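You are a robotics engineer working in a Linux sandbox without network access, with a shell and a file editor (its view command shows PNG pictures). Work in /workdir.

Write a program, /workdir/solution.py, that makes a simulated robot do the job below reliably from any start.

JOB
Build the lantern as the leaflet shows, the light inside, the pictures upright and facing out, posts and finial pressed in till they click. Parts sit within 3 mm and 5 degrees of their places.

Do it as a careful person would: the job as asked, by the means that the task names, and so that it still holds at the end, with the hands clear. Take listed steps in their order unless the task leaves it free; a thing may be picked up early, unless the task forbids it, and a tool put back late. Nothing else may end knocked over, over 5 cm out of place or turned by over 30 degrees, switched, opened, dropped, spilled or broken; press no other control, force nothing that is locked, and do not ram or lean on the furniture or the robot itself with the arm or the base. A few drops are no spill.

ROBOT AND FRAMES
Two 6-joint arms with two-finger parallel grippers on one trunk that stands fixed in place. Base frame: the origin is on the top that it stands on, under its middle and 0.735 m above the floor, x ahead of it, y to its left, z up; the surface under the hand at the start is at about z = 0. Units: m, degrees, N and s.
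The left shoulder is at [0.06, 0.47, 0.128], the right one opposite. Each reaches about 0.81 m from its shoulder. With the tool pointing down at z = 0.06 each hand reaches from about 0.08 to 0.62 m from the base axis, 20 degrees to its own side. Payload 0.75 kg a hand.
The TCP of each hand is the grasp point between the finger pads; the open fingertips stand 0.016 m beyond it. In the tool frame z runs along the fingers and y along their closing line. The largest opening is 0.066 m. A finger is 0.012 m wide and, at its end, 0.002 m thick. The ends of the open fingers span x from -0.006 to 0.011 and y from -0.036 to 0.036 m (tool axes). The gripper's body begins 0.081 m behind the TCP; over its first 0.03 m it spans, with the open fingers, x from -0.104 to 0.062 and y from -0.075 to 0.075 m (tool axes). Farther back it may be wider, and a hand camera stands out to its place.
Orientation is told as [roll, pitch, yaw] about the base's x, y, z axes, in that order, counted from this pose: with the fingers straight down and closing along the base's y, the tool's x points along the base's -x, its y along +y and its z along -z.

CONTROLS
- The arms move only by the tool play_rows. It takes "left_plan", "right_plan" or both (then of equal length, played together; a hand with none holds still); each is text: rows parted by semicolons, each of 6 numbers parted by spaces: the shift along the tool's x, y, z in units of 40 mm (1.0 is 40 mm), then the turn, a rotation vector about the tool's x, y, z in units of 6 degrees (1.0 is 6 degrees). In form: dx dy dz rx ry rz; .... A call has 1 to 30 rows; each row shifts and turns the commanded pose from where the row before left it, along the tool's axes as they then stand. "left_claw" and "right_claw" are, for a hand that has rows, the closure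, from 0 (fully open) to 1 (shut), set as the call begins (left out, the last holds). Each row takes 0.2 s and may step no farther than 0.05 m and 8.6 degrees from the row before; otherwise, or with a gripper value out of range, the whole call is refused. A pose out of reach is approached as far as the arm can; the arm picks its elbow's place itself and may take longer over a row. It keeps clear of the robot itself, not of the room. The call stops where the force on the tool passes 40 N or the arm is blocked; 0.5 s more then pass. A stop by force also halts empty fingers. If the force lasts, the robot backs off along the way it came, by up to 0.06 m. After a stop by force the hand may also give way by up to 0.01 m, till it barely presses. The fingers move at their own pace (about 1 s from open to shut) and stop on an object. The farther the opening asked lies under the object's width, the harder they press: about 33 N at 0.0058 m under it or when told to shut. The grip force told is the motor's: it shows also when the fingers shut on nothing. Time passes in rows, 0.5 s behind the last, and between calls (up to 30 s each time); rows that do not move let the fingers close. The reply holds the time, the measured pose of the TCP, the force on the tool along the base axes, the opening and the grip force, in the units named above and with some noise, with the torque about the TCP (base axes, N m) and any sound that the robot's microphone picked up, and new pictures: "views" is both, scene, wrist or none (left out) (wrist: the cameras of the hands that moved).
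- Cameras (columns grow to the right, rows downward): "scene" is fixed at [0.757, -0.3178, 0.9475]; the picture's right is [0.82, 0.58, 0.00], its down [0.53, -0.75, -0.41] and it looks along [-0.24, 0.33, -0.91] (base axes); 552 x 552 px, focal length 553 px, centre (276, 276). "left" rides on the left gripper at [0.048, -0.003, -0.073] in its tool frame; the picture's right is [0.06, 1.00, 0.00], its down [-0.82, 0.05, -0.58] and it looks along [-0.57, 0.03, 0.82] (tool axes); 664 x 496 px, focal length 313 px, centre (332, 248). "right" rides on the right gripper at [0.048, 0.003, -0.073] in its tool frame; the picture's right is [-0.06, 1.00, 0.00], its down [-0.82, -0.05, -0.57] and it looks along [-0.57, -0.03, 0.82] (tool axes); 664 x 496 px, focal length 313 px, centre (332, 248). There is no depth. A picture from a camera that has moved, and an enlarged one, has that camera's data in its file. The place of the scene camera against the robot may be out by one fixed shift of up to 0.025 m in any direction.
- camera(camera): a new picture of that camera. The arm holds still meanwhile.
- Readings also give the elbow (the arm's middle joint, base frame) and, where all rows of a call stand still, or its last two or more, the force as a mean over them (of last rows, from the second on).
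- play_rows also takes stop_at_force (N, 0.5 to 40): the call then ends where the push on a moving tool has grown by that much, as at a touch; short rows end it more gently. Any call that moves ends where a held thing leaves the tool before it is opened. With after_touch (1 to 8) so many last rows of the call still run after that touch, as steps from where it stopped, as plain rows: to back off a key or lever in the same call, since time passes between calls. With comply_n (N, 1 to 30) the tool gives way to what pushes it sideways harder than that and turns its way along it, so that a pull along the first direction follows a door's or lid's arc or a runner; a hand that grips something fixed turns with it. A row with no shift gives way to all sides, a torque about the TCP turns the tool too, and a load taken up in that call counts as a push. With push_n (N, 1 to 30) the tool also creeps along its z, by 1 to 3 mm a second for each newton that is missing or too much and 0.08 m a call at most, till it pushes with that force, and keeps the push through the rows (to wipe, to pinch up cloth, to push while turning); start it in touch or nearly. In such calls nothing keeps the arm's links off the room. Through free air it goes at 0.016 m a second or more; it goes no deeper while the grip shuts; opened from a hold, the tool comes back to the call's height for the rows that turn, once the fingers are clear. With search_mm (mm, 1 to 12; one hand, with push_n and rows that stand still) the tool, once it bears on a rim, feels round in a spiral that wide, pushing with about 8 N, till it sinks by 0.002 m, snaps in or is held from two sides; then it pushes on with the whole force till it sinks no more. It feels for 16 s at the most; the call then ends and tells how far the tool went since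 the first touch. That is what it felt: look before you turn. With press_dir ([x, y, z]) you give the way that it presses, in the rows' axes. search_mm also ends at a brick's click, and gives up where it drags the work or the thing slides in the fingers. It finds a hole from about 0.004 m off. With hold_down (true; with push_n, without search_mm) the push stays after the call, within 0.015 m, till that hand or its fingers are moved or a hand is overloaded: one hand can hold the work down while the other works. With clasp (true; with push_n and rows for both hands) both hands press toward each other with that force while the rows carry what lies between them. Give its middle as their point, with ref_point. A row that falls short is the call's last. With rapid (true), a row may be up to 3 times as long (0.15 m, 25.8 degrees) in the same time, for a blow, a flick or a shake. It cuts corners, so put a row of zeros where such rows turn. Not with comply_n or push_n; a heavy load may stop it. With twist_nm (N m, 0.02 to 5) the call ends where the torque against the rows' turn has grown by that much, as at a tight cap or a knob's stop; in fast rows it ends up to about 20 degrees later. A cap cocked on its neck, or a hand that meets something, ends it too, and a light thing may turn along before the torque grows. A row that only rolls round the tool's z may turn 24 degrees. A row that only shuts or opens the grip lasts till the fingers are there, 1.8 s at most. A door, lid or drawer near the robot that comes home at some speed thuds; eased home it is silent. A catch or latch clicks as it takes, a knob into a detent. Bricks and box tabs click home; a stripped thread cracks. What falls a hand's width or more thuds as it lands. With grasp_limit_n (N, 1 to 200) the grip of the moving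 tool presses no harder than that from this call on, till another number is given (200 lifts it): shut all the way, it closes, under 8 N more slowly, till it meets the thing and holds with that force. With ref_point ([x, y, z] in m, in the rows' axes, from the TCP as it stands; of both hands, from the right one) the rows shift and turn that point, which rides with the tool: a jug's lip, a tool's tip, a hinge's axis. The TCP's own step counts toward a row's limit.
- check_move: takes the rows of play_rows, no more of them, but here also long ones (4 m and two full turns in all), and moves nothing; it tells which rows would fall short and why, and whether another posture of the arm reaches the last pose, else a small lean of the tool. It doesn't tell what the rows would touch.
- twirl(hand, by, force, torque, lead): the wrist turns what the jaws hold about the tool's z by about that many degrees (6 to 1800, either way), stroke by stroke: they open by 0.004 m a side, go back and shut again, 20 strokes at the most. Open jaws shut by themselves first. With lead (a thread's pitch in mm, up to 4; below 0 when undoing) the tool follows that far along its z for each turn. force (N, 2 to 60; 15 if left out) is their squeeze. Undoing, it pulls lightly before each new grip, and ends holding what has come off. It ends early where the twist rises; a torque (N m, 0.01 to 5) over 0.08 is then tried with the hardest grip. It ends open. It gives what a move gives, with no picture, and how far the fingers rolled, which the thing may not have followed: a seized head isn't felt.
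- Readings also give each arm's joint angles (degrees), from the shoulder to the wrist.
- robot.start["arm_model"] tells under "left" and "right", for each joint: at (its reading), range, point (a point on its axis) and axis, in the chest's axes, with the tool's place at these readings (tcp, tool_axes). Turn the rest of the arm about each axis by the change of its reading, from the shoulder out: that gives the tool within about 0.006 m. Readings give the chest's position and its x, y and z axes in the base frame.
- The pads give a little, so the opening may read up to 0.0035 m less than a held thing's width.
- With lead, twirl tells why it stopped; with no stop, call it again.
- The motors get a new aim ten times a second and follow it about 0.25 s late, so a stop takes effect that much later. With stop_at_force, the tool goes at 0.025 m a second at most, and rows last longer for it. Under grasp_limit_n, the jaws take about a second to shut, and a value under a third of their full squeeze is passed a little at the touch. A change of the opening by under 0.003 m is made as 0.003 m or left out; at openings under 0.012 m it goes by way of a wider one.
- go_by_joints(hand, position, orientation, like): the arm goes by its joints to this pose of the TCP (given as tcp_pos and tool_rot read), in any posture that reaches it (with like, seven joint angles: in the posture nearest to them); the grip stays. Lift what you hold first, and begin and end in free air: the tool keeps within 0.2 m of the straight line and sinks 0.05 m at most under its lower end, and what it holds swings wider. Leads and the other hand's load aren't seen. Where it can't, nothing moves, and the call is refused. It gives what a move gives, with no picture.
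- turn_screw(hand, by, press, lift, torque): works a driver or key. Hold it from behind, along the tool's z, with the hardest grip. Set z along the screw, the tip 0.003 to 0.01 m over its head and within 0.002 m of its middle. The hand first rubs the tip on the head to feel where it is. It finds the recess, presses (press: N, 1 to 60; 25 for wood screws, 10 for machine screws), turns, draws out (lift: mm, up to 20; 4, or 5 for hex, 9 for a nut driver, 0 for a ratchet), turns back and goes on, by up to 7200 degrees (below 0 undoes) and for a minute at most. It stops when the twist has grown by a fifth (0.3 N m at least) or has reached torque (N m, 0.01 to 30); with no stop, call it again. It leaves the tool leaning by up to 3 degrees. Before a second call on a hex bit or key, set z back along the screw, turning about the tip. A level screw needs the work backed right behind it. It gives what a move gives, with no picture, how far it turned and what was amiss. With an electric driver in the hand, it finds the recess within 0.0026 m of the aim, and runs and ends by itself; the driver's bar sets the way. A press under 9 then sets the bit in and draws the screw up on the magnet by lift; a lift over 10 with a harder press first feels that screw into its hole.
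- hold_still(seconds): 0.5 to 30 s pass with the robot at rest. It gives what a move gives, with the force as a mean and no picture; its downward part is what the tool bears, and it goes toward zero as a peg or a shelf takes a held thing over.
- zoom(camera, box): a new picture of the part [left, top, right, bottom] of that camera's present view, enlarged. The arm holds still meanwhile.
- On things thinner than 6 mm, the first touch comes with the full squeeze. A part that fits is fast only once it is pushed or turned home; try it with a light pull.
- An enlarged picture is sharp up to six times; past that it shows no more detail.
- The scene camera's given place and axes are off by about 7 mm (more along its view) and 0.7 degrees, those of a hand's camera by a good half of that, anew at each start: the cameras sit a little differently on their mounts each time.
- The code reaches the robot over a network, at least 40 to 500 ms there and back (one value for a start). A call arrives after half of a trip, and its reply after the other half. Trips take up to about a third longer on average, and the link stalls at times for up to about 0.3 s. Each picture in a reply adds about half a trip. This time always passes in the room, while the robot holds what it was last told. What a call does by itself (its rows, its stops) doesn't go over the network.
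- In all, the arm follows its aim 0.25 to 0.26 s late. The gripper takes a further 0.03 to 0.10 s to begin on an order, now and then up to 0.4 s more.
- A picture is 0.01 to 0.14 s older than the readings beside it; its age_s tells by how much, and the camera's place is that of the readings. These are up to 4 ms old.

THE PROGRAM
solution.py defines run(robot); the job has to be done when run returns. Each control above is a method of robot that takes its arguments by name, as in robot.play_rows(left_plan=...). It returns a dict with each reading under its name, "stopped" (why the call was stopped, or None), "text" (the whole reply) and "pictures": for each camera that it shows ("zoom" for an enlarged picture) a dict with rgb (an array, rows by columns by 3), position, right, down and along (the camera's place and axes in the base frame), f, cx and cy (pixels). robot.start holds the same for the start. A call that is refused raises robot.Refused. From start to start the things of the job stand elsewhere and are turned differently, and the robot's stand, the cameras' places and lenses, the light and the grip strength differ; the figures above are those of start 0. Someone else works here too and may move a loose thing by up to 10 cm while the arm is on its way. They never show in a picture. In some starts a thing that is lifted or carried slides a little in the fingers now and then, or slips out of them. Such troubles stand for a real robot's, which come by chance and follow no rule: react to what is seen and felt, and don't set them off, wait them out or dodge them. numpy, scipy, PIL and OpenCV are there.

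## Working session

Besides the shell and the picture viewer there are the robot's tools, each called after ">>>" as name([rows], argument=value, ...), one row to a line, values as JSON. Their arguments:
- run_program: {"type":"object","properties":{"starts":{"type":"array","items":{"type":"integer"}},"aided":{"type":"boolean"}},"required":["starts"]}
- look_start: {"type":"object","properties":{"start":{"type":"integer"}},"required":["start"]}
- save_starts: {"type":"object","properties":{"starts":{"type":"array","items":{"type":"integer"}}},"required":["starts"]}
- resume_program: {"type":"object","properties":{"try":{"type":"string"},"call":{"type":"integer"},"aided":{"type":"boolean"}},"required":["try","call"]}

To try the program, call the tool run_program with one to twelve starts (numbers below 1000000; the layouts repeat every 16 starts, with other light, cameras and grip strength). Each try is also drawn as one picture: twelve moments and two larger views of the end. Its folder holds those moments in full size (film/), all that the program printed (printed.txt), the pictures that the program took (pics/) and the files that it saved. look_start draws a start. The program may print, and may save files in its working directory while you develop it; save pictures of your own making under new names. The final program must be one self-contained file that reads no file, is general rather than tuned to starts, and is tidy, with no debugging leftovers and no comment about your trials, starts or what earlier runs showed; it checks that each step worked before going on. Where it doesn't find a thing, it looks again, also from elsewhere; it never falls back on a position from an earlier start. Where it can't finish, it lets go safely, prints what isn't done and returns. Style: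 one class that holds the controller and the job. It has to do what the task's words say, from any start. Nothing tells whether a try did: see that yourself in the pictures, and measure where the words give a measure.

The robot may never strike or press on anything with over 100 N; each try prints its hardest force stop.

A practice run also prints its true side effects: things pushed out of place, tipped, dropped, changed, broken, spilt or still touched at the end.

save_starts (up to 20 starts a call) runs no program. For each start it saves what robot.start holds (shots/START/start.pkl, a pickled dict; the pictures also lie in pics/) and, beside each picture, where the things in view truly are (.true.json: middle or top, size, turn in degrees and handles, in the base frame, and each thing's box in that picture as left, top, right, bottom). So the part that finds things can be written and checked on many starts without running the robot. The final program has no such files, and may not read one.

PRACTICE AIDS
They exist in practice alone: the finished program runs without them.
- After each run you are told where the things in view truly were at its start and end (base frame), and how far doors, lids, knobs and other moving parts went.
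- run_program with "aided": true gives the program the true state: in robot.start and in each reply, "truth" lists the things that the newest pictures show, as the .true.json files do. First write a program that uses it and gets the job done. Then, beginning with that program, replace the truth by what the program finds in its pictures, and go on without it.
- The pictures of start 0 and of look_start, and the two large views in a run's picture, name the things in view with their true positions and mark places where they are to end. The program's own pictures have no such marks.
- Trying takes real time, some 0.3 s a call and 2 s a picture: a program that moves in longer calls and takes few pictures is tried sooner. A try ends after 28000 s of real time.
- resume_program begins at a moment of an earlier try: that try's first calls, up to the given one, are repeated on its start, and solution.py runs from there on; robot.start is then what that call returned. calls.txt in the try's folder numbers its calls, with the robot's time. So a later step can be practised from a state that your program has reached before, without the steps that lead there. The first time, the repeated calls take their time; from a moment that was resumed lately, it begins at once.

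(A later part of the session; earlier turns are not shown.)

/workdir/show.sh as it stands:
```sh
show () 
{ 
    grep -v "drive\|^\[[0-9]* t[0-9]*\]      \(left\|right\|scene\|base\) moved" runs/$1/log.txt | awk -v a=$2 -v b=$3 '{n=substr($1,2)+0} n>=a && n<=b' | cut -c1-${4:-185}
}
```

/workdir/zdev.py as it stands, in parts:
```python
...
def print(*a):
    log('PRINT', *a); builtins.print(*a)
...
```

>>> run_program(starts=[125,126,127,130,131,132,133,134,135,136,137,138])

```text
start 125: the program ran to its end; ended at 873 s after 649 calls; force stops 0; side effects: none; picture: runs/037_start125/film.png
truly, at the start (base frame, m): light puck middle [0.582, -0.079, 0.028], turned -105.0 degrees; picture panel middle [0.557, 0.058, 0.051], turned 90.0 degrees; picture panel middle [0.557, 0.16, 0.051], turned 90.0 degrees; picture panel middle [0.472, 0.058, 0.051], turned 90.0 degrees; picture panel middle [0.472, 0.16, 0.051], turned 90.0 degrees; lantern roof middle [0.374, -0.223, 0.03], turned 10.0 degrees; corner post middle [0.555, -0.195, 0.061], turned 90.0 degrees; corner post middle [0.555, -0.265, 0.061], turned 90.0 degrees; corner post middle [0.477, -0.195, 0.061], turned 90.0 degrees; corner post middle [0.477, -0.265, 0.061], turned 90.0 degrees; finial middle [0.526, 0.107, 0.02], turned -78.0 degrees; leaflet middle [0.18, -0.089, 0.133], turned 91.0 degrees; lantern base middle [0.47, -0.07, 0.02], turned 90.0 degrees; lantern kit board middle [0.47, -0.07, 0.013], turned 90.0 degrees
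truly, at the end (base frame, m): picture panel middle [0.472, -0.03, 0.069], turned 179.0 degrees; picture panel middle [0.51, -0.068, 0.069], turned 89.0 degrees; lantern roof middle [0.471, -0.069, 0.128], turned 179.0 degrees; corner post middle [0.434, -0.029, 0.068], turned 179.0 degrees; corner post middle [0.433, -0.105, 0.068], turned 89.0 degrees; corner post middle [0.51, -0.03, 0.068], turned 89.0 degrees; corner post middle [0.509, -0.106, 0.068], turned 179.0 degrees; finial middle [0.471, -0.069, 0.156], turned 101.0 degrees
Setback: the roof is not where it was.
Setback: no grip brings the finial to its place.
The lantern is built.

start 126: the program ran to its end; ended at 835 s after 629 calls; force stops 0; side effects: none; picture: runs/037_start126/film.png
truly, at the start (base frame, m): light puck middle [0.399, 0.12, 0.028], turned -9.0 degrees; picture panel middle [0.557, 0.058, 0.051], turned 90.0 degrees; picture panel middle [0.557, 0.16, 0.051], turned 90.0 degrees; picture panel middle [0.472, 0.058, 0.051], turned 90.0 degrees; picture panel middle [0.472, 0.16, 0.051], turned 90.0 degrees; lantern roof middle [0.362, -0.251, 0.03], turned 1.0 degrees; corner post middle [0.555, -0.195, 0.061], turned 90.0 degrees; corner post middle [0.555, -0.265, 0.061], turned 90.0 degrees; corner post middle [0.477, -0.195, 0.061], turned 90.0 degrees; corner post middle [0.477, -0.265, 0.061], turned 90.0 degrees; finial middle [0.505, 0.242, 0.011], turned 94.0 degrees; leaflet middle [0.187, -0.071, 0.133], turned 87.0 degrees; lantern base middle [0.47, -0.07, 0.02], turned 90.0 degrees; lantern kit board middle [0.47, -0.07, 0.013], turned 90.0 degrees
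truly, at the end (base frame, m): picture panel middle [0.504, -0.073, 0.069], turned 89.0 degrees; picture panel middle [0.466, -0.034, 0.069], turned 180.0 degrees; lantern roof middle [0.467, -0.072, 0.128], turned -91.0 degrees; corner post middle [0.504, -0.111, 0.068], turned 89.0 degrees; corner post middle [0.428, -0.11, 0.068], turned 89.0 degrees; corner post middle [0.505, -0.035, 0.068], turned -1.0 degrees; corner post middle [0.429, -0.034, 0.068], turned 179.0 degrees; finial middle [0.467, -0.072, 0.156], turned 84.0 degrees
Setback: the base is not where it was.
The lantern is built.

start 127: the program ran to its end; ended at 979 s after 717 calls; force stops 0; side effects: none; picture: runs/037_start127/film.png
truly, at the start (base frame, m): light puck middle [0.631, -0.028, 0.024], turned -178.0 degrees; picture panel middle [0.557, 0.058, 0.051], turned 90.0 degrees; picture panel middle [0.557, 0.16, 0.051], turned 90.0 degrees; picture panel middle [0.472, 0.058, 0.051], turned 90.0 degrees; picture panel middle [0.472, 0.16, 0.051], turned 90.0 degrees; lantern roof middle [0.522, -0.352, 0.03], turned -16.0 degrees; corner post middle [0.555, -0.195, 0.061], turned 90.0 degrees; corner post middle [0.555, -0.265, 0.061], turned 90.0 degrees; corner post middle [0.477, -0.195, 0.061], turned 90.0 degrees; corner post middle [0.477, -0.265, 0.061], turned 90.0 degrees; finial middle [0.561, 0.225, 0.02], turned -155.0 degrees; leaflet middle [0.178, -0.08, 0.133], turned 95.0 degrees; lantern base middle [0.47, -0.07, 0.02], turned 90.0 degrees; lantern kit board middle [0.47, -0.07, 0.013], turned 90.0 degrees
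truly, at the end (base frame, m): picture panel middle [0.465, -0.034, 0.069], turned -179.0 degrees; picture panel middle [0.504, -0.071, 0.069], turned 91.0 degrees; picture panel middle [0.467, -0.11, 0.069], turned 1.0 degrees; lantern roof middle [0.466, -0.072, 0.128], turned -89.0 degrees; corner post middle [0.427, -0.035, 0.068], turned -179.0 degrees; corner post middle [0.429, -0.111, 0.068], turned 91.0 degrees; corner post middle [0.503, -0.033, 0.068], turned 91.0 degrees; corner post middle [0.505, -0.109, 0.068], turned -178.0 degrees; finial middle [0.466, -0.072, 0.156], turned 95.0 degrees
Setback: the right arm was stopped in row 7 (right hand): the held thing left the tool; the commanded pose is now the measured one.
Setback: no grip brings the finial to its place.
The lantern is built.

start 130: the program ran to its end; ended at 1062 s after 663 calls; force stops 0; side effects: none; picture: runs/037_start130/film.png
truly, at the start (base frame, m): light puck middle [0.638, -0.032, 0.023], turned -43.0 degrees; picture panel middle [0.557, 0.058, 0.051], turned 90.0 degrees; picture panel middle [0.557, 0.16, 0.051], turned 90.0 degrees; picture panel middle [0.472, 0.058, 0.051], turned 90.0 degrees; picture panel middle [0.472, 0.16, 0.051], turned 90.0 degrees; lantern roof middle [0.38, -0.265, 0.03], turned 90.0 degrees; corner post middle [0.555, -0.195, 0.061], turned 90.0 degrees; corner post middle [0.555, -0.265, 0.061], turned 90.0 degrees; corner post middle [0.477, -0.195, 0.061], turned 90.0 degrees; corner post middle [0.477, -0.265, 0.061], turned 90.0 degrees; finial middle [0.337, 0.089, 0.02], turned -74.0 degrees; leaflet middle [0.166, -0.08, 0.133], turned 92.0 degrees; lantern base middle [0.47, -0.07, 0.02], turned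 90.0 degrees; lantern kit board middle [0.47, -0.07, 0.013], turned 90.0 degrees
truly, at the end (base frame, m): picture panel middle [0.504, -0.074, 0.069], turned 89.0 degrees; picture panel middle [0.465, -0.112, 0.069], turned -1.0 degrees; picture panel middle [0.428, -0.074, 0.069], turned -90.0 degrees; lantern roof middle [0.466, -0.074, 0.128], turned -91.0 degrees; corner post middle [0.428, -0.036, 0.068], turned 179.0 degrees; corner post middle [0.428, -0.112, 0.068], turned 90.0 degrees; corner post middle [0.504, -0.036, 0.068], turned 89.0 degrees; corner post middle [0.504, -0.112, 0.068], turned -180.0 degrees; finial middle [0.466, -0.074, 0.156], turned -178.0 degrees
Setback: the finial is not where it was.
The lantern is built.

start 131: the program ran to its end; ended at 1190 s after 752 calls; force stops 0; side effects: none; picture: runs/037_start131/film.png
truly, at the start (base frame, m): light puck middle [0.592, -0.068, 0.028], turned 162.0 degrees; picture panel middle [0.557, 0.058, 0.051], turned 90.0 degrees; picture panel middle [0.557, 0.16, 0.051], turned 90.0 degrees; picture panel middle [0.472, 0.058, 0.051], turned 90.0 degrees; picture panel middle [0.472, 0.16, 0.051], turned 90.0 degrees; lantern roof middle [0.498, -0.361, 0.03], turned -155.0 degrees; corner post middle [0.555, -0.195, 0.061], turned 90.0 degrees; corner post middle [0.555, -0.265, 0.061], turned 90.0 degrees; corner post middle [0.477, -0.195, 0.061], turned 90.0 degrees; corner post middle [0.477, -0.265, 0.061], turned 90.0 degrees; finial middle [0.393, 0.225, 0.02], turned 132.0 degrees; leaflet middle [0.174, -0.084, 0.133], turned 88.0 degrees; lantern base middle [0.47, -0.07, 0.02], turned 90.0 degrees; lantern kit board middle [0.47,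 -0.07, 0.013], turned 90.0 degrees
truly, at the end (base frame, m): picture panel middle [0.506, -0.071, 0.069], turned 89.0 degrees; picture panel middle [0.467, -0.108, 0.069], turned -2.0 degrees; picture panel middle [0.43, -0.069, 0.069], turned -91.0 degrees; lantern roof middle [0.468, -0.07, 0.128], turned -91.0 degrees; corner post middle [0.431, -0.031, 0.068], turned 179.0 degrees; corner post middle [0.429, -0.107, 0.068], turned 89.0 degrees; corner post middle [0.507, -0.033, 0.068], turned 89.0 degrees; corner post middle [0.505, -0.109, 0.068], turned -1.0 degrees; finial middle [0.468, -0.07, 0.156], turned -114.0 degrees
Setback: the left arm was stopped in row 1 (right hand): the held thing left the tool; the commanded pose is now the measured one.
Setback: the finial is not where it was.
The lantern is built.

start 132: the program ran to its end; ended at 1232 s after 733 calls; force stops 0; side effects: none; picture: runs/037_start132/film.png
truly, at the start (base frame, m): light puck middle [0.595, 0.002, 0.028], turned -98.0 degrees; picture panel middle [0.557, 0.108, 0.051], turned 90.0 degrees; picture panel middle [0.557, 0.21, 0.051], turned 90.0 degrees; picture panel middle [0.472, 0.108, 0.051], turned 90.0 degrees; picture panel middle [0.472, 0.21, 0.051], turned 90.0 degrees; lantern roof middle [0.452, -0.312, 0.03], turned -33.0 degrees; corner post middle [0.555, -0.145, 0.061], turned 90.0 degrees; corner post middle [0.555, -0.215, 0.061], turned 90.0 degrees; corner post middle [0.477, -0.145, 0.061], turned 90.0 degrees; corner post middle [0.477, -0.215, 0.061], turned 90.0 degrees; finial middle [0.39, -0.06, 0.02], turned -25.0 degrees
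truly, at the end (base frame, m): picture panel middle [0.462, 0.01, 0.069], turned -180.0 degrees; picture panel middle [0.499, -0.028, 0.069], turned 90.0 degrees; picture panel middle [0.424, -0.028, 0.069], turned -90.0 degrees; picture panel middle [0.461, -0.066, 0.069], turned 0.0 degrees; lantern roof middle [0.461, -0.028, 0.128], turned 90.0 degrees; corner post middle [0.5, -0.066, 0.068], turned 91.0 degrees; corner post middle [0.424, -0.066, 0.068], turned 90.0 degrees; corner post middle [0.499, 0.01, 0.068], turned 91.0 degrees; corner post middle [0.423, 0.01, 0.068], turned 90.0 degrees; finial middle [0.461, -0.028, 0.156], turned -129.0 degrees
The lantern is built.

start 133: the program ran to its end; ended at 1007 s after 649 calls; force stops 0; side effects: none; picture: runs/037_start133/film.png
truly, at the start (base frame, m): light puck middle [0.333, -0.216, 0.028], turned -173.0 degrees; picture panel middle [0.557, 0.008, 0.051], turned 90.0 degrees; picture panel middle [0.557, 0.11, 0.051], turned 90.0 degrees; picture panel middle [0.472, 0.008, 0.051], turned 90.0 degrees; picture panel middle [0.472, 0.11, 0.051], turned 90.0 degrees; lantern roof middle [0.38, -0.315, 0.03], turned 90.0 degrees; corner post middle [0.555, -0.245, 0.061], turned 90.0 degrees; corner post middle [0.555, -0.315, 0.061], turned 90.0 degrees; corner post middle [0.477, -0.245, 0.061], turned 90.0 degrees; corner post middle [0.477, -0.315, 0.061], turned 90.0 degrees; finial middle [0.322, 0.038, 0.02], turned 127.0 degrees; leaflet middle [0.174, -0.099, 0.133], turned 89.0 degrees; lantern base middle [0.47, -0.12, 0.02], turned 90.0 degrees; lantern kit board middle [0.47, -0.12, 0.013], turned 90.0 degrees
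truly, at the end (base frame, m): picture panel middle [0.498, -0.125, 0.069], turned 89.0 degrees; picture panel middle [0.422, -0.123, 0.069], turned -91.0 degrees; picture panel middle [0.459, -0.162, 0.069], turned -1.0 degrees; lantern roof middle [0.46, -0.124, 0.128], turned -91.0 degrees; corner post middle [0.421, -0.161, 0.068], turned 89.0 degrees; corner post middle [0.423, -0.085, 0.068], turned 178.0 degrees; corner post middle [0.499, -0.087, 0.068], turned -1.0 degrees; corner post middle [0.497, -0.163, 0.068], turned -91.0 degrees; finial middle [0.46, -0.124, 0.156], turned 167.0 degrees; lantern base middle [0.46, -0.124, 0.02], turned 89.0 degrees; lantern kit board middle [0.47, -0.12, 0.013], turned 90.0 degrees; leaflet middle [0.174, -0.099, 0.133], turned 89.0 degrees
The lantern is built.

start 134: the program ran to its end; ended at 1076 s after 723 calls; force stops 0; side effects: none; picture: runs/037_start134/film.png
truly, at the start (base frame, m): light puck middle [0.538, -0.259, 0.028], turned -43.0 degrees; picture panel middle [0.557, 0.158, 0.051], turned 90.0 degrees; picture panel middle [0.557, 0.26, 0.051], turned 90.0 degrees; picture panel middle [0.472, 0.158, 0.051], turned 90.0 degrees; picture panel middle [0.472, 0.26, 0.051], turned 90.0 degrees; lantern roof middle [0.373, -0.098, 0.03], turned -95.0 degrees; corner post middle [0.555, -0.095, 0.061], turned 90.0 degrees; corner post middle [0.555, -0.165, 0.061], turned 90.0 degrees; corner post middle [0.477, -0.095, 0.061], turned 90.0 degrees; corner post middle [0.477, -0.165, 0.061], turned 90.0 degrees; finial middle [0.601, 0.217, 0.02], turned 65.0 degrees
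truly, at the end (base frame, m): picture panel middle [0.502, 0.024, 0.069], turned 91.0 degrees; picture panel middle [0.463, 0.062, 0.069], turned -179.0 degrees; lantern roof middle [0.464, 0.023, 0.128], turned -179.0 degrees; corner post middle [0.425, 0.06, 0.068], turned -179.0 degrees; corner post middle [0.427, -0.016, 0.068], turned -179.0 degrees; corner post middle [0.501, 0.062, 0.068], turned -179.0 degrees; corner post middle [0.503, -0.014, 0.068], turned 92.0 degrees; finial middle [0.464, 0.023, 0.156], turned 87.0 degrees
The lantern is built.

start 135: the program ran to its end; ended at 880 s after 622 calls; force stops 0; side effects: none; picture: runs/037_start135/film.png
truly, at the start (base frame, m): light puck middle [0.638, -0.24, 0.023], turned -171.0 degrees; picture panel middle [0.557, 0.058, 0.051], turned 90.0 degrees; picture panel middle [0.557, 0.16, 0.051], turned 90.0 degrees; picture panel middle [0.472, 0.058, 0.051], turned 90.0 degrees; picture panel middle [0.472, 0.16, 0.051], turned 90.0 degrees; lantern roof middle [0.376, -0.231, 0.03], turned 75.0 degrees; corner post middle [0.555, -0.195, 0.061], turned 90.0 degrees; corner post middle [0.555, -0.265, 0.061], turned 90.0 degrees; corner post middle [0.477, -0.195, 0.061], turned 90.0 degrees; corner post middle [0.477, -0.265, 0.061], turned 90.0 degrees; finial middle [0.462, 0.254, 0.009], turned 36.0 degrees; leaflet middle [0.185, -0.066, 0.133], turned 86.0 degrees; lantern base middle [0.47, -0.07, 0.02], turned 90.0 degrees; lantern kit board middle [0.47, -0.07, 0.013], turned 90.0 degrees
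truly, at the end (base frame, m): picture panel middle [0.503, -0.07, 0.069], turned 91.0 degrees; picture panel middle [0.464, -0.033, 0.069], turned -179.0 degrees; lantern roof middle [0.465, -0.071, 0.128], turned -179.0 degrees; corner post middle [0.427, -0.033, 0.068], turned -179.0 degrees; corner post middle [0.428, -0.109, 0.068], turned 91.0 degrees; corner post middle [0.503, -0.032, 0.068], turned 1.0 degrees; corner post middle [0.504, -0.108, 0.068], turned -179.0 degrees; finial middle [0.465, -0.071, 0.156], turned -139.0 degrees
The lantern is built.

start 136: the program ran to its end; ended at 915 s after 634 calls; force stops 0; side effects: none; picture: runs/037_start136/film.png
truly, at the start (base frame, m): light puck middle [0.522, -0.355, 0.028], turned -38.0 degrees; picture panel middle [0.557, 0.058, 0.051], turned 90.0 degrees; picture panel middle [0.557, 0.16, 0.051], turned 90.0 degrees; picture panel middle [0.472, 0.058, 0.051], turned 90.0 degrees; picture panel middle [0.472, 0.16, 0.051], turned 90.0 degrees; lantern roof middle [0.38, -0.265, 0.03], turned 90.0 degrees; corner post middle [0.555, -0.195, 0.061], turned 90.0 degrees; corner post middle [0.555, -0.265, 0.061], turned 90.0 degrees; corner post middle [0.477, -0.195, 0.061], turned 90.0 degrees; corner post middle [0.477, -0.265, 0.061], turned 90.0 degrees; finial middle [0.421, -0.149, 0.02], turned -98.0 degrees
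truly, at the end (base frame, m): picture panel middle [0.505, -0.071, 0.069], turned 90.0 degrees; lantern roof middle [0.466, -0.072, 0.128], turned -89.0 degrees; corner post middle [0.505, -0.109, 0.068], turned 91.0 degrees; corner post middle [0.429, -0.11, 0.068], turned 91.0 degrees; corner post middle [0.504, -0.033, 0.068], turned 1.0 degrees; corner post middle [0.428, -0.034, 0.068], turned -89.0 degrees; finial middle [0.466, -0.072, 0.156], turned -152.0 degrees
The lantern is built.

start 137: the program ran to its end; ended at 1256 s after 766 calls; force stops 0; side effects: none; picture: runs/037_start137/film.png
truly, at the start (base frame, m): light puck middle [0.359, 0.003, 0.028], turned 102.0 degrees; picture panel middle [0.557, 0.058, 0.051], turned 90.0 degrees; picture panel middle [0.557, 0.16, 0.051], turned 90.0 degrees; picture panel middle [0.472, 0.058, 0.051], turned 90.0 degrees; picture panel middle [0.472, 0.16, 0.051], turned 90.0 degrees; lantern roof middle [0.543, -0.346, 0.03], turned 2.0 degrees; corner post middle [0.555, -0.195, 0.061], turned 90.0 degrees; corner post middle [0.555, -0.265, 0.061], turned 90.0 degrees; corner post middle [0.477, -0.195, 0.061], turned 90.0 degrees; corner post middle [0.477, -0.265, 0.061], turned 90.0 degrees; finial middle [0.652, 0.122, 0.009], turned 174.0 degrees; leaflet middle [0.194, -0.042, 0.133], turned 88.0 degrees; lantern base middle [0.47, -0.07, 0.02], turned 90.0 degrees; lantern kit board middle [0.47, -0.07, 0.013], turned 90.0 degrees
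truly, at the end (base frame, m): picture panel middle [0.464, -0.114, 0.069], turned 2.0 degrees; picture panel middle [0.501, -0.075, 0.069], turned 92.0 degrees; picture panel middle [0.461, -0.038, 0.069], turned -178.0 degrees; lantern roof middle [0.462, -0.076, 0.128], turned 92.0 degrees; corner post middle [0.424, -0.039, 0.068], turned -178.0 degrees; corner post middle [0.426, -0.115, 0.068], turned 92.0 degrees; corner post middle [0.5, -0.037, 0.068], turned 3.0 degrees; corner post middle [0.502, -0.113, 0.068], turned -178.0 degrees; finial middle [0.462, -0.076, 0.156], turned -168.0 degrees
Setback: no grip brings the finial to its place.
The lantern is built.

start 138: the program ran to its end; ended at 900 s after 631 calls; force stops 0; side effects: none; picture: runs/037_start138/film.png
truly, at the start (base frame, m): light puck middle [0.356, -0.009, 0.028], turned -139.0 degrees; picture panel middle [0.557, 0.058, 0.051], turned 90.0 degrees; picture panel middle [0.557, 0.16, 0.051], turned 90.0 degrees; picture panel middle [0.472, 0.058, 0.051], turned 90.0 degrees; picture panel middle [0.472, 0.16, 0.051], turned 90.0 degrees; lantern roof middle [0.469, -0.359, 0.03], turned 172.0 degrees; corner post middle [0.555, -0.195, 0.061], turned 90.0 degrees; corner post middle [0.555, -0.265, 0.061], turned 90.0 degrees; corner post middle [0.477, -0.195, 0.061], turned 90.0 degrees; corner post middle [0.477, -0.265, 0.061], turned 90.0 degrees; finial middle [0.641, -0.054, 0.009], turned 120.0 degrees; leaflet middle [0.179, -0.045, 0.133], turned 89.0 degrees; lantern base middle [0.47, -0.07, 0.02], turned 90.0 degrees; lantern kit board middle [0.47, -0.07, 0.013], turned 90.0 degrees
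truly, at the end (base frame, m): picture panel middle [0.466, -0.034, 0.069], turned -179.0 degrees; picture panel middle [0.505, -0.072, 0.069], turned 91.0 degrees; picture panel middle [0.467, -0.11, 0.069], turned 1.0 degrees; picture panel middle [0.428, -0.073, 0.069], turned -89.0 degrees; lantern roof middle [0.467, -0.073, 0.128], turned 1.0 degrees; corner post middle [0.428, -0.035, 0.068], turned -180.0 degrees; corner post middle [0.429, -0.111, 0.068], turned 91.0 degrees; corner post middle [0.504, -0.034, 0.068], turned 1.0 degrees; corner post middle [0.505, -0.11, 0.068], turned 91.0 degrees; finial middle [0.467, -0.073, 0.156], turned -137.0 degrees
The lantern is built.
```

```bash
cd /workdir && cp solution.py solution_037.py; ls runs/037_start127 runs/037_start127/film; ls runs/037_start127/pics | tail -5; python3 -c "
from PIL import Image
print(Image.open('runs/037_start127/film.png').size)"; cat mont.py
```

```text
runs/037_start127:
calls.txt
film
film.png
pics
printed.txt
solution.py

runs/037_start127/film:
00_0s.png
01_38s.png
02_75s.png
03_125s.png
04_163s.png
05_236s.png
06_298s.png
07_415s.png
08_523s.png
09_722s.png
10_845s.png
11_979s.png
766_zoom.png
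767_zoom.json
767_zoom.png
768_zoom.json
768_zoom.png
(1280, 1000)
import sys, numpy as np, cv2
# usage: mont.py out cols scale files...
out,cols,sc=sys.argv[1],int(sys.argv[2]),float(sys.argv[3])
ims=[]
for f in sys.argv[4:]:
    im=cv2.imread(f); im=cv2.resize(im,None,fx=sc,fy=sc,interpolation=cv2.INTER_AREA if sc<1 else cv2.INTER_CUBIC)
    cv2.putText(im,f.split('/')[-1][:-4],(3,14),0,0.45,(0,255,255),1); ims.append(im)
H=max(i.shape[0] for i in ims); W=max(i.shape[1] for i in ims)
rows=(len(ims)+cols-1)//cols
M=np.zeros((H*rows,W*cols,3),np.uint8)
for k,i in enumerate(ims): M[k//cols*H:k//cols*H+i.shape[0],k%cols*W:k%cols*W+i.shape[1]]=i
cv2.imwrite(out,M)
```

View /workdir/runs/037_start127/film.png

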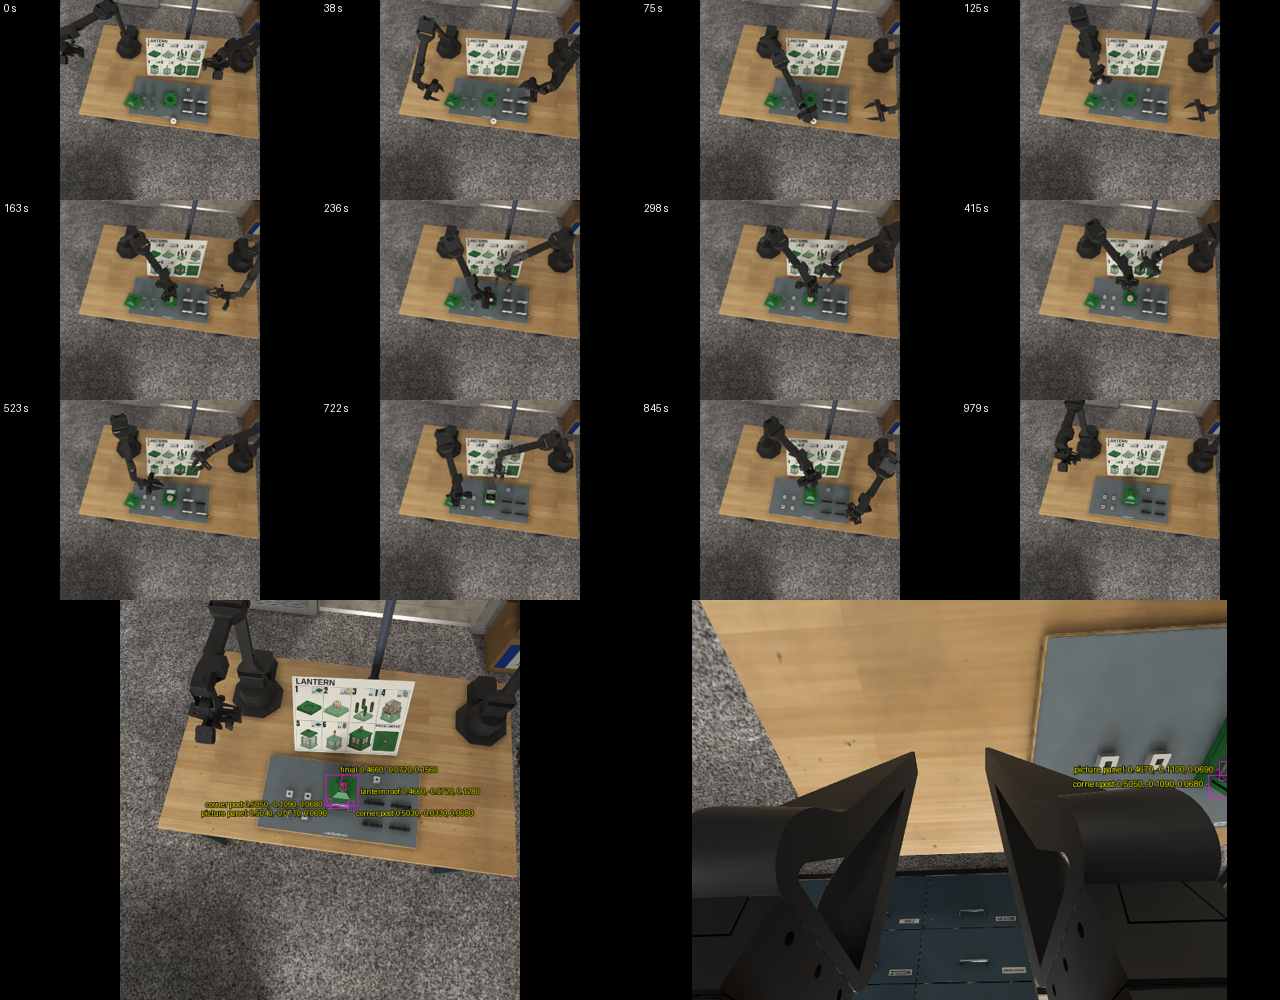

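```bash
cd /workdir && cat > sides.py <<'E'
# sides.py out RUNPREFIX : for each run, the late hand-camera pictures that best show the lantern's side panels
import sys,glob,os,json,numpy as np,cv2
out,pre=sys.argv[1],sys.argv[2]; rows=[]
runs=sorted(glob.glob('runs/%s*'%pre))
if len(sys.argv)>3: runs=runs[int(sys.argv[3]):int(sys.argv[4])]
for r in runs:
    fs=sorted(glob.glob(r+'/pics/*.json'),key=lambda f:int(os.path.basename(f).split('_')[0]))
    fs=[f for f in fs if 'true' not in f]
    last=json.load(open(fs[-1]))
    # the lantern: where the last scene zoom looks
    p=np.array(last['position']); d=np.array(last['along'])+np.array(last['right'])*(276-last['cx'])/last['f']+np.array(last['down'])*(276-last['cy'])/last['f']
    c=p+d*(0.157-p[2])/d[2]; c[2]=0.07
    best={}
    for f in fs[-95:]:
        j=json.load(open(f)); e=np.array(j['position'])
        if e[2]>0.6: continue
        v=c-e; z=v@j['along']
        if z<0.08: continue
        u=j['cx']+j['f']*(v@j['right'])/z; w=j['cy']+j['f']*(v@j['down'])/z; s=j['f']/z
        if not(40<u<624 and 30<w<(466 if 'zoom' in f else 260)): continue
        el=np.arcsin(-v[2]/np.linalg.norm(v)); side=int(np.round(np.arctan2(-v[1],-v[0])/(np.pi/2)))%4
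        sc=np.cos(el)**3*min(s,2500)
        if sc>best.get(side,(0,))[0]: best[side]=(sc,f,u,w,s,j)
    tiles=[]
    for side in sorted(best,key=lambda k:-best[k][0])[:3]:
        sc,f,u,w,s,j=best[side]; im=cv2.imread(f[:-5]+'.png')
        up=np.array([j['right'][2],j['down'][2]]); ang=np.degrees(np.arctan2(up[0],-up[1]))
        M=cv2.getRotationMatrix2D((u,w),ang,220/(0.19*s)); M[:,2]+=(110-u,125-w)
        t=cv2.warpAffine(im,M,(220,220)); cv2.putText(t,'%s %s'%(r.split('start')[1],'+x +y -x -y'.split()[side]),(3,14),0,.45,(0,255,255),1); tiles.append(t)
    rows.append(np.hstack(tiles+[np.zeros((220,220,3),np.uint8)]*(3-len(tiles))))
rows+=[np.zeros_like(rows[0])]*(len(rows)%2)
cv2.imwrite(out,np.vstack([np.hstack(rows[k:k+2]) for k in range(0,len(rows),2)]))
E
python3 sides.py v/sides.png 037_ && cat runs/037_start127/pics/768_zoom.json | head -c 600
```

```text
{"position": [0.7986, -0.1026, 1.1136], "right": [-0.1328, 0.9911, 0.0], "down": [0.952, 0.1276, -0.2783], "along": [-0.2759, -0.037, -0.9605], "f": 2482.1, "cx": 90.0, "cy": 390.0, "age_s": 0.094}
```

View /workdir/v/sides.png

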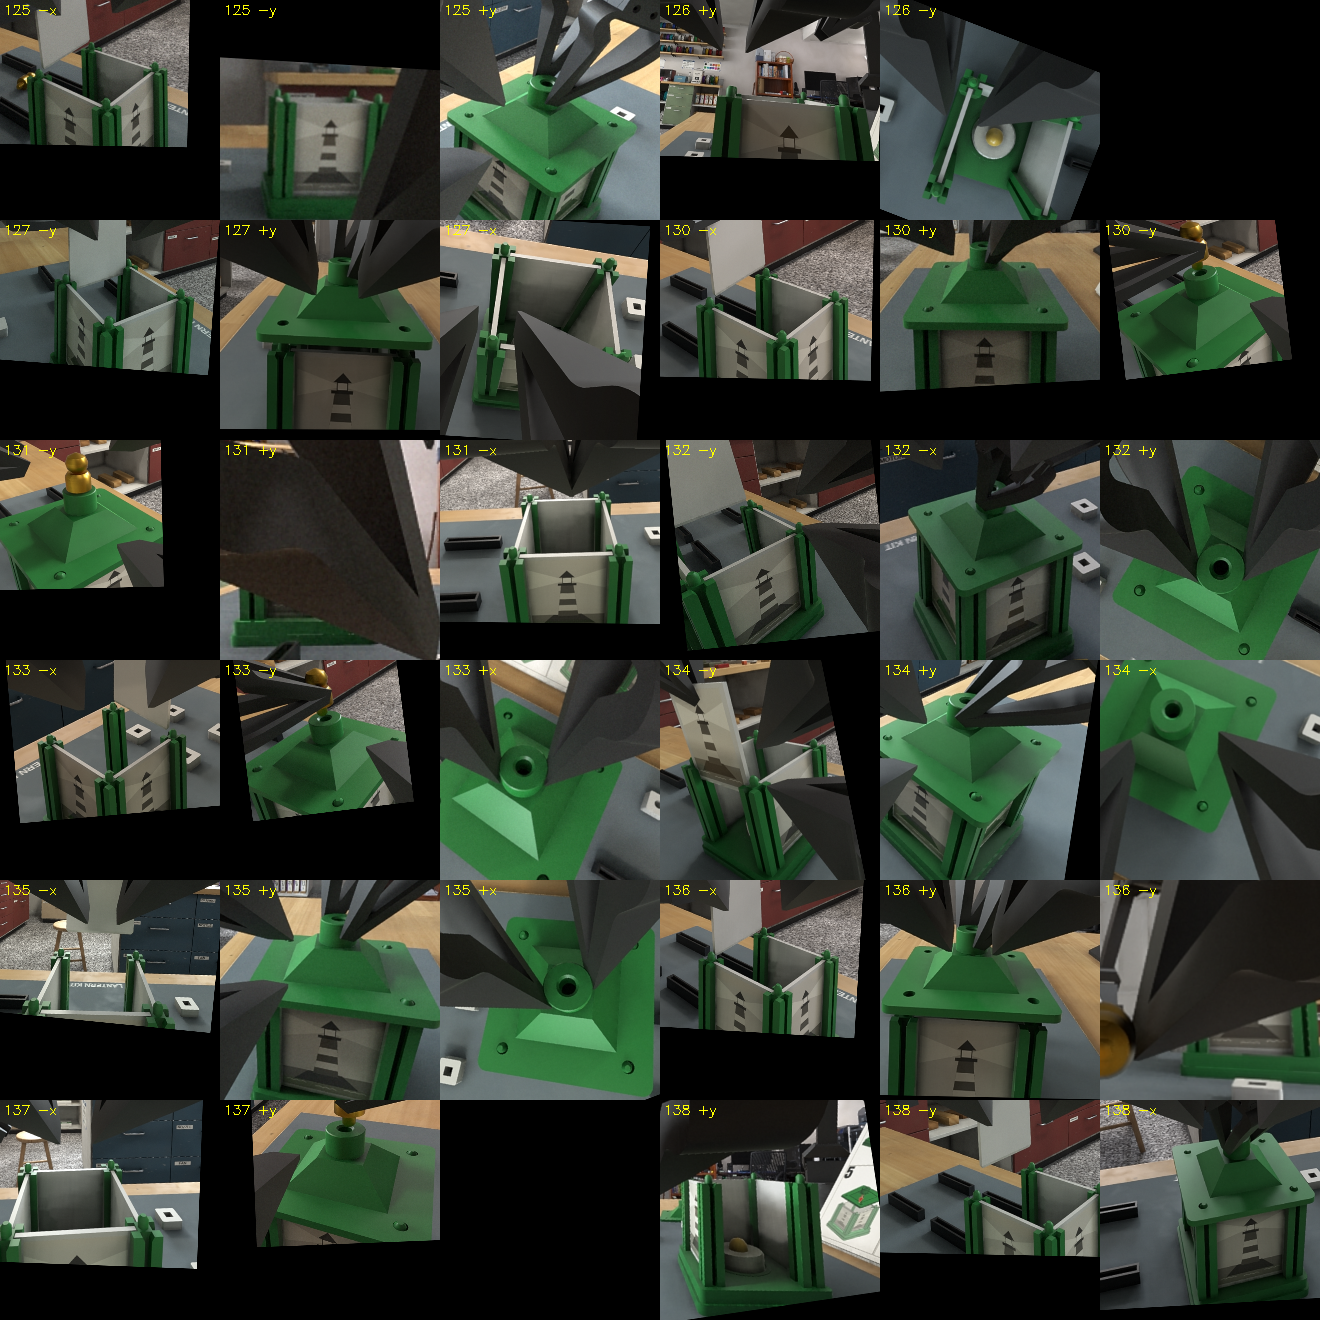

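```bash
cd /workdir; ls -la solution.py solution_037.py; cmp solution.py solution_037.py && echo same; for r in 112 129 139; do grep -n "Setback" runs/036_start$r/log.txt; done; . ./show.sh; n=$(grep "Setback" runs/036_start112/log.txt | head -1 | sed 's/^\[\([0-9]*\) .*/\1/'); show 036_start112 $((n-22)) $((n+25)) 170
```

```text
-rw-r--r-- 1 agent agent 105655 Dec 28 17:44 solution.py
-rw-r--r-- 1 agent agent 105655 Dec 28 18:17 solution_037.py
same
1017:[571 t817] PRINT Setback: the base is not where it was.
86:[58 t106] PRINT Setback: the fingers missed the puck.
1025:[576 t920] PRINT Setback: the finial is not where it was.
[549 t776] measure #107 left:0.97/277 right:0.91/296 scene:0.94/306 lantern 0.99/492
[549 t776]      roof moved (-0.2 -0.1 -0.1 | -0.0 0.0 0.1) sd (0.1 0.1 0.1 | 0.1 0.1 0.1) sup 0.99/304 [468.5 -71.3 108.9 | z -0.00 0.00 1.00 y 0.03 -1.00 0.00]
[549 t776]    SEATED (0.2 0.1 -0.1 | 0.0 -0.0 0.1)
[550 t776] glance base 1.00/200
[551 t776] glance finial 0.97/38
[551 t776] CHECKPOINT finial 551
[551 t776] =========== INSTALL finial [0.0 0.0 118.0 | z 0.00 0.00 1.00 y 0.00 1.00 0.00]
[551 t776]   plan finial left 4.0 
[551 t776] > take left finial [-12.4 0.0 7.6 | z 0.98 -0.00 -0.17 y 0.00 -1.00 -0.00]
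[551 t776] > reach_for left finial [-12.4 0.0 7.6 | z 0.98 -0.00 -0.17 y 0.00 -1.00 -0.00]
[552 t782]   claw left 34.0 -> 33.9 0.1
[552 t782] > travel left [516.0 261.3 60.9 | z -0.09 0.14 -0.99 y -0.82 -0.57 -0.00]
[556 t792] measure #108 left:0.99/129 scene:0.97/216 lantern 0.00/0
[556 t792]      finial moved (0.6 -0.1 -0.5 | 0.2 0.1 0.2) sd (0.5 0.5 1.1 | 1.4 1.0 1.0) sup 0.97/44 [508.6 272.9 8.4 | z 0.57 -0.82 0.00 y 0.82 0.57 0.00]
[556 t792] > glide left [514.2 264.7 34.7 | z -0.10 0.14 -0.99 y -0.82 -0.57 -0.00]
[559 t794] measure #109 left:0.99/107 scene:0.99/215 lantern 0.00/0
[559 t794]      finial moved (-0.0 0.1 0.0 | 0.0 -0.0 -0.2) sd (0.3 0.3 0.6 | 0.7 0.5 0.7) sup 0.98/47 [508.5 273.0 8.5 | z 0.57 -0.82 0.00 y 0.82 0.57 0.00]
[559 t794] > glide left [512.9 266.7 20.9 | z -0.10 0.14 -0.99 y -0.82 -0.57 -0.00]
[560 t796] > glide left [512.9 266.7 20.9 | z -0.10 0.14 -0.99 y -0.82 -0.57 -0.00]
[561 t798] > glide left [512.9 266.7 20.9 | z -0.10 0.14 -0.99 y -0.82 -0.57 -0.00]
[564 t802]   claw left 0.0 -> 16.4 33.3
[564 t802] > glide left [515.0 265.8 59.0 | z -0.08 0.13 -0.99 y -0.82 -0.57 -0.01] step=0.008
[567 t804] measure #110 left:0.98/131 scene:0.96/158 lantern 0.00/0
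[567 t804]      finial moved (0.2 0.1 -0.0 | 0.0 -0.0 0.1) sd (0.4 0.2 0.7 | 0.1 1.4 0.7) sup 0.93/36 [510.0 273.3 44.3 | z 0.57 -0.82 0.01 y 0.82 0.57 -0.00]
[567 t804]   plan finial left 1.2 
[567 t804] > carry left [0.0 0.0 118.0 | z 0.00 -0.00 1.00 y 0.99 -0.13 0.00]
[567 t804] > watch right [468.6 -71.2 156. ] [[470.1 -55.8 189.4 | z -0.09 -0.98 -0.16 y -1.00 0.10 -0.00],[470.2 -55.8 165.4 | z -0.09 -0.98 -0.16 y -1.00 0.10 -0.00],[4
[567 t804] > travel right [375.0 -74.3 225.5 | z 0.75 0.00 -0.67 y 0.00 1.00 0.00]
[571 t817] PRINT Setback: the base is not where it was.
[571 t817] > recover
[571 t817] > glide left [516.5 264.5 99.4 | z -0.07 0.13 -0.99 y -0.82 -0.57 -0.01] step=0.008
[572 t820] > travel right [360.0 -469.9 257.9 | z 0.00 0.00 -1.00 y 0.00 1.00 0.00]
[574 t826] glance base 1.00/204
[574 t826] CHECKPOINT finial 574
[574 t826] =========== INSTALL finial [0.0 0.0 118.0 | z 0.00 0.00 1.00 y 0.00 1.00 0.00]
[574 t826]   plan finial left 1.2 
[574 t826] > carry left [0.0 0.0 118.0 | z 0.00 -0.00 1.00 y 0.99 -0.13 0.00]
[574 t826] > watch right [468.6 -71.2 156. ] [[470.1 -55.8 189.4 | z -0.09 -0.98 -0.16 y -1.00 0.10 -0.00],[470.2 -55.8 165.4 | z -0.09 -0.98 -0.16 y -1.00 0.10 -0.00],[4
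[574 t826] > travel right [379.0 -98.4 225.5 | z 0.72 0.19 -0.67 y -0.26 0.97 0.00]
[577 t836] measure #111 right:0.84/210 lantern 0.61/66
[577 t836] > travel left [470.1 -55.8 189.4 | z -0.09 -0.98 -0.16 y -1.00 0.10 -0.00]
[581 t843] measure #112 left:0.78/116 right:0.60/159 scene:0.93/329 lantern 0.75/350
[581 t843]      finial moved (0.2 -0.1 -0.0 | 0.0 -0.1 0.1) sd (0.1 0.2 0.2 | 0.1 0.5 0.6) sup 0.92/100 [468.3 -71.7 179.6 | z -0.01 -0.00 1.00 y 0.99 -0.11 0.01]
[581 t843]    carry (0.4 -0.0 32.6 | 0.3 0.3 -0.3)
[581 t843] > enter left [[0.0 0.0 131.0 | z 0.00 -0.00 1.00 y 0.99 -0.13 0.00],[0.0 0.0 129.0 | z 0.00 -0.00 1.00 y 0.99 -0.13 0.00],[0.0 0.0 127.0 | z 0.00 -0.00 1.00 y 
[581 t843] > land left [469.8 -55.9 169.2 | z -0.09 -0.98 -0.16 y -1.00 0.09 0.00]
[585 t848] measure #113 left:0.86/113 right:0.68/195 scene:0.95/331 lantern 0.81/363
[585 t848]      finial moved (0.0 -0.1 -0.0 | 0.0 -0.2 0.2) sd (0.2 0.2 0.2 | 0.1 0.6 0.6) sup 0.88/103 [469.7 -70.8 159.3 | z -0.01 -0.00 1.00 y 0.99 -0.10 0.01]
[585 t848]    MISS (-0.6 1.3 -0.7 | 0.4 0.2 0.2)
[585 t848] > land left [469.8 -55.9 169.1 | z -0.09 -0.98 -0.16 y -1.00 0.09 0.01]
[589 t852] measure #114 left:0.82/106 right:0.66/196 scene:0.95/334 lantern 0.80/362
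[589 t852]      finial moved (-0.0 -0.1 -0.0 | 0.0 -0.2 0.3) sd (0.2 0.2 0.2 | 0.1 0.6 0.7) sup 0.85/102 [467.5 -71.0 160.8 | z -0.01 0.00 1.00 y 0.99 -0.10 0.01]
[589 t852]    MISS (-0.1 -0.9 0.8 | 0.3 -0.2 -0.1)
[589 t852] > land left [469.8 -55.9 169.1 | z -0.10 -0.98 -0.15 y -1.00 0.09 0.01]
[593 t856] measure #115 left:0.81/107 right:0.66/194 scene:0.95/324 lantern 0.79/356
[593 t856]      finial moved (0.0 -0.0 0.0 | 0.0 0.0 0.1) sd (0.2 0.2 0.2 | 0.1 0.6 0.7) sup 0.86/99 [469.3 -71.1 159.7 | z -0.00 0.00 1.00 y 0.99 -0.10 0.00]
[593 t856]    MISS (-0.3 0.9 -0.3 | 0.0 -0.0 0.1)
[593 t856] > land left [469.8 -55.9 169.1 | z -0.10 -0.98 -0.15 y -1.00 0.09 0.01] [[469.8 -55.9 167.1 | z -0.10 -0.98 -0.15 y -1.00 0.09 0.01],[469.8 -55.9 165.1 | z -0.
[594 t862] > press left [2]
```

```bash
cd /workdir && for r in 127 131; do echo == $r; grep -n -i "left the tool" runs/037_start$r/calls.txt | cut -c1-200; head -3 runs/037_start$r/calls.txt | cut -c1-200; done; cat dev.py
```

```text
== 127
1 0.9 s go_by_joints
2 4.5 s play_rows
3 5.2 s play_rows
== 131
1 0.9 s go_by_joints
2 4.7 s play_rows
3 5.6 s play_rows
import numpy as np, cv2
def overlay(res, k=0, scale=1):
    f=res.scans[k]; im=np.clip(f.view.rgb,0,255).astype(np.uint8)[...,::-1].copy()
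    im=cv2.resize(im,None,fx=scale,fy=scale,interpolation=cv2.INTER_CUBIC)
    pts=np.empty_like(f.point)
    for n in np.unique(f.body): pts[f.body==n]=apply(world(f.bodies[n]),f.point[f.body==n])
    sp=project(f.view,pts)
    for s,h,t in zip(sp,f.hit,f.tone):
        cv2.circle(im,tuple((((s+.5)*scale-.5)*16).astype(int).tolist()),18,(255,255,0) if h else ((0,0,255) if t[0]!=t[1] else (255,0,255)),-1,cv2.LINE_AA,4)
    return im
def grid(ims,cols,out,sc=1):
    H=max(i.shape[0] for i in ims); W=max(i.shape[1] for i in ims); rows=(len(ims)+cols-1)//cols
    M=np.zeros((H*rows,W*cols,3),np.uint8)
    for k,i in enumerate(ims): M[k//cols*H:k//cols*H+i.shape[0],k%cols*W:k%cols*W+i.shape[1]]=i
    cv2.imwrite(out,cv2.resize(M,None,fx=sc,fy=sc,interpolation=cv2.INTER_AREA))
def campose(p): 
    R=np.c_[p['right'],p['down'],p['along']]; u,_,vt=np.linalg.svd(R); return pose(p['position'],u@vt)
np.set_printoptions(precision=2,suppress=True,linewidth=170)
```

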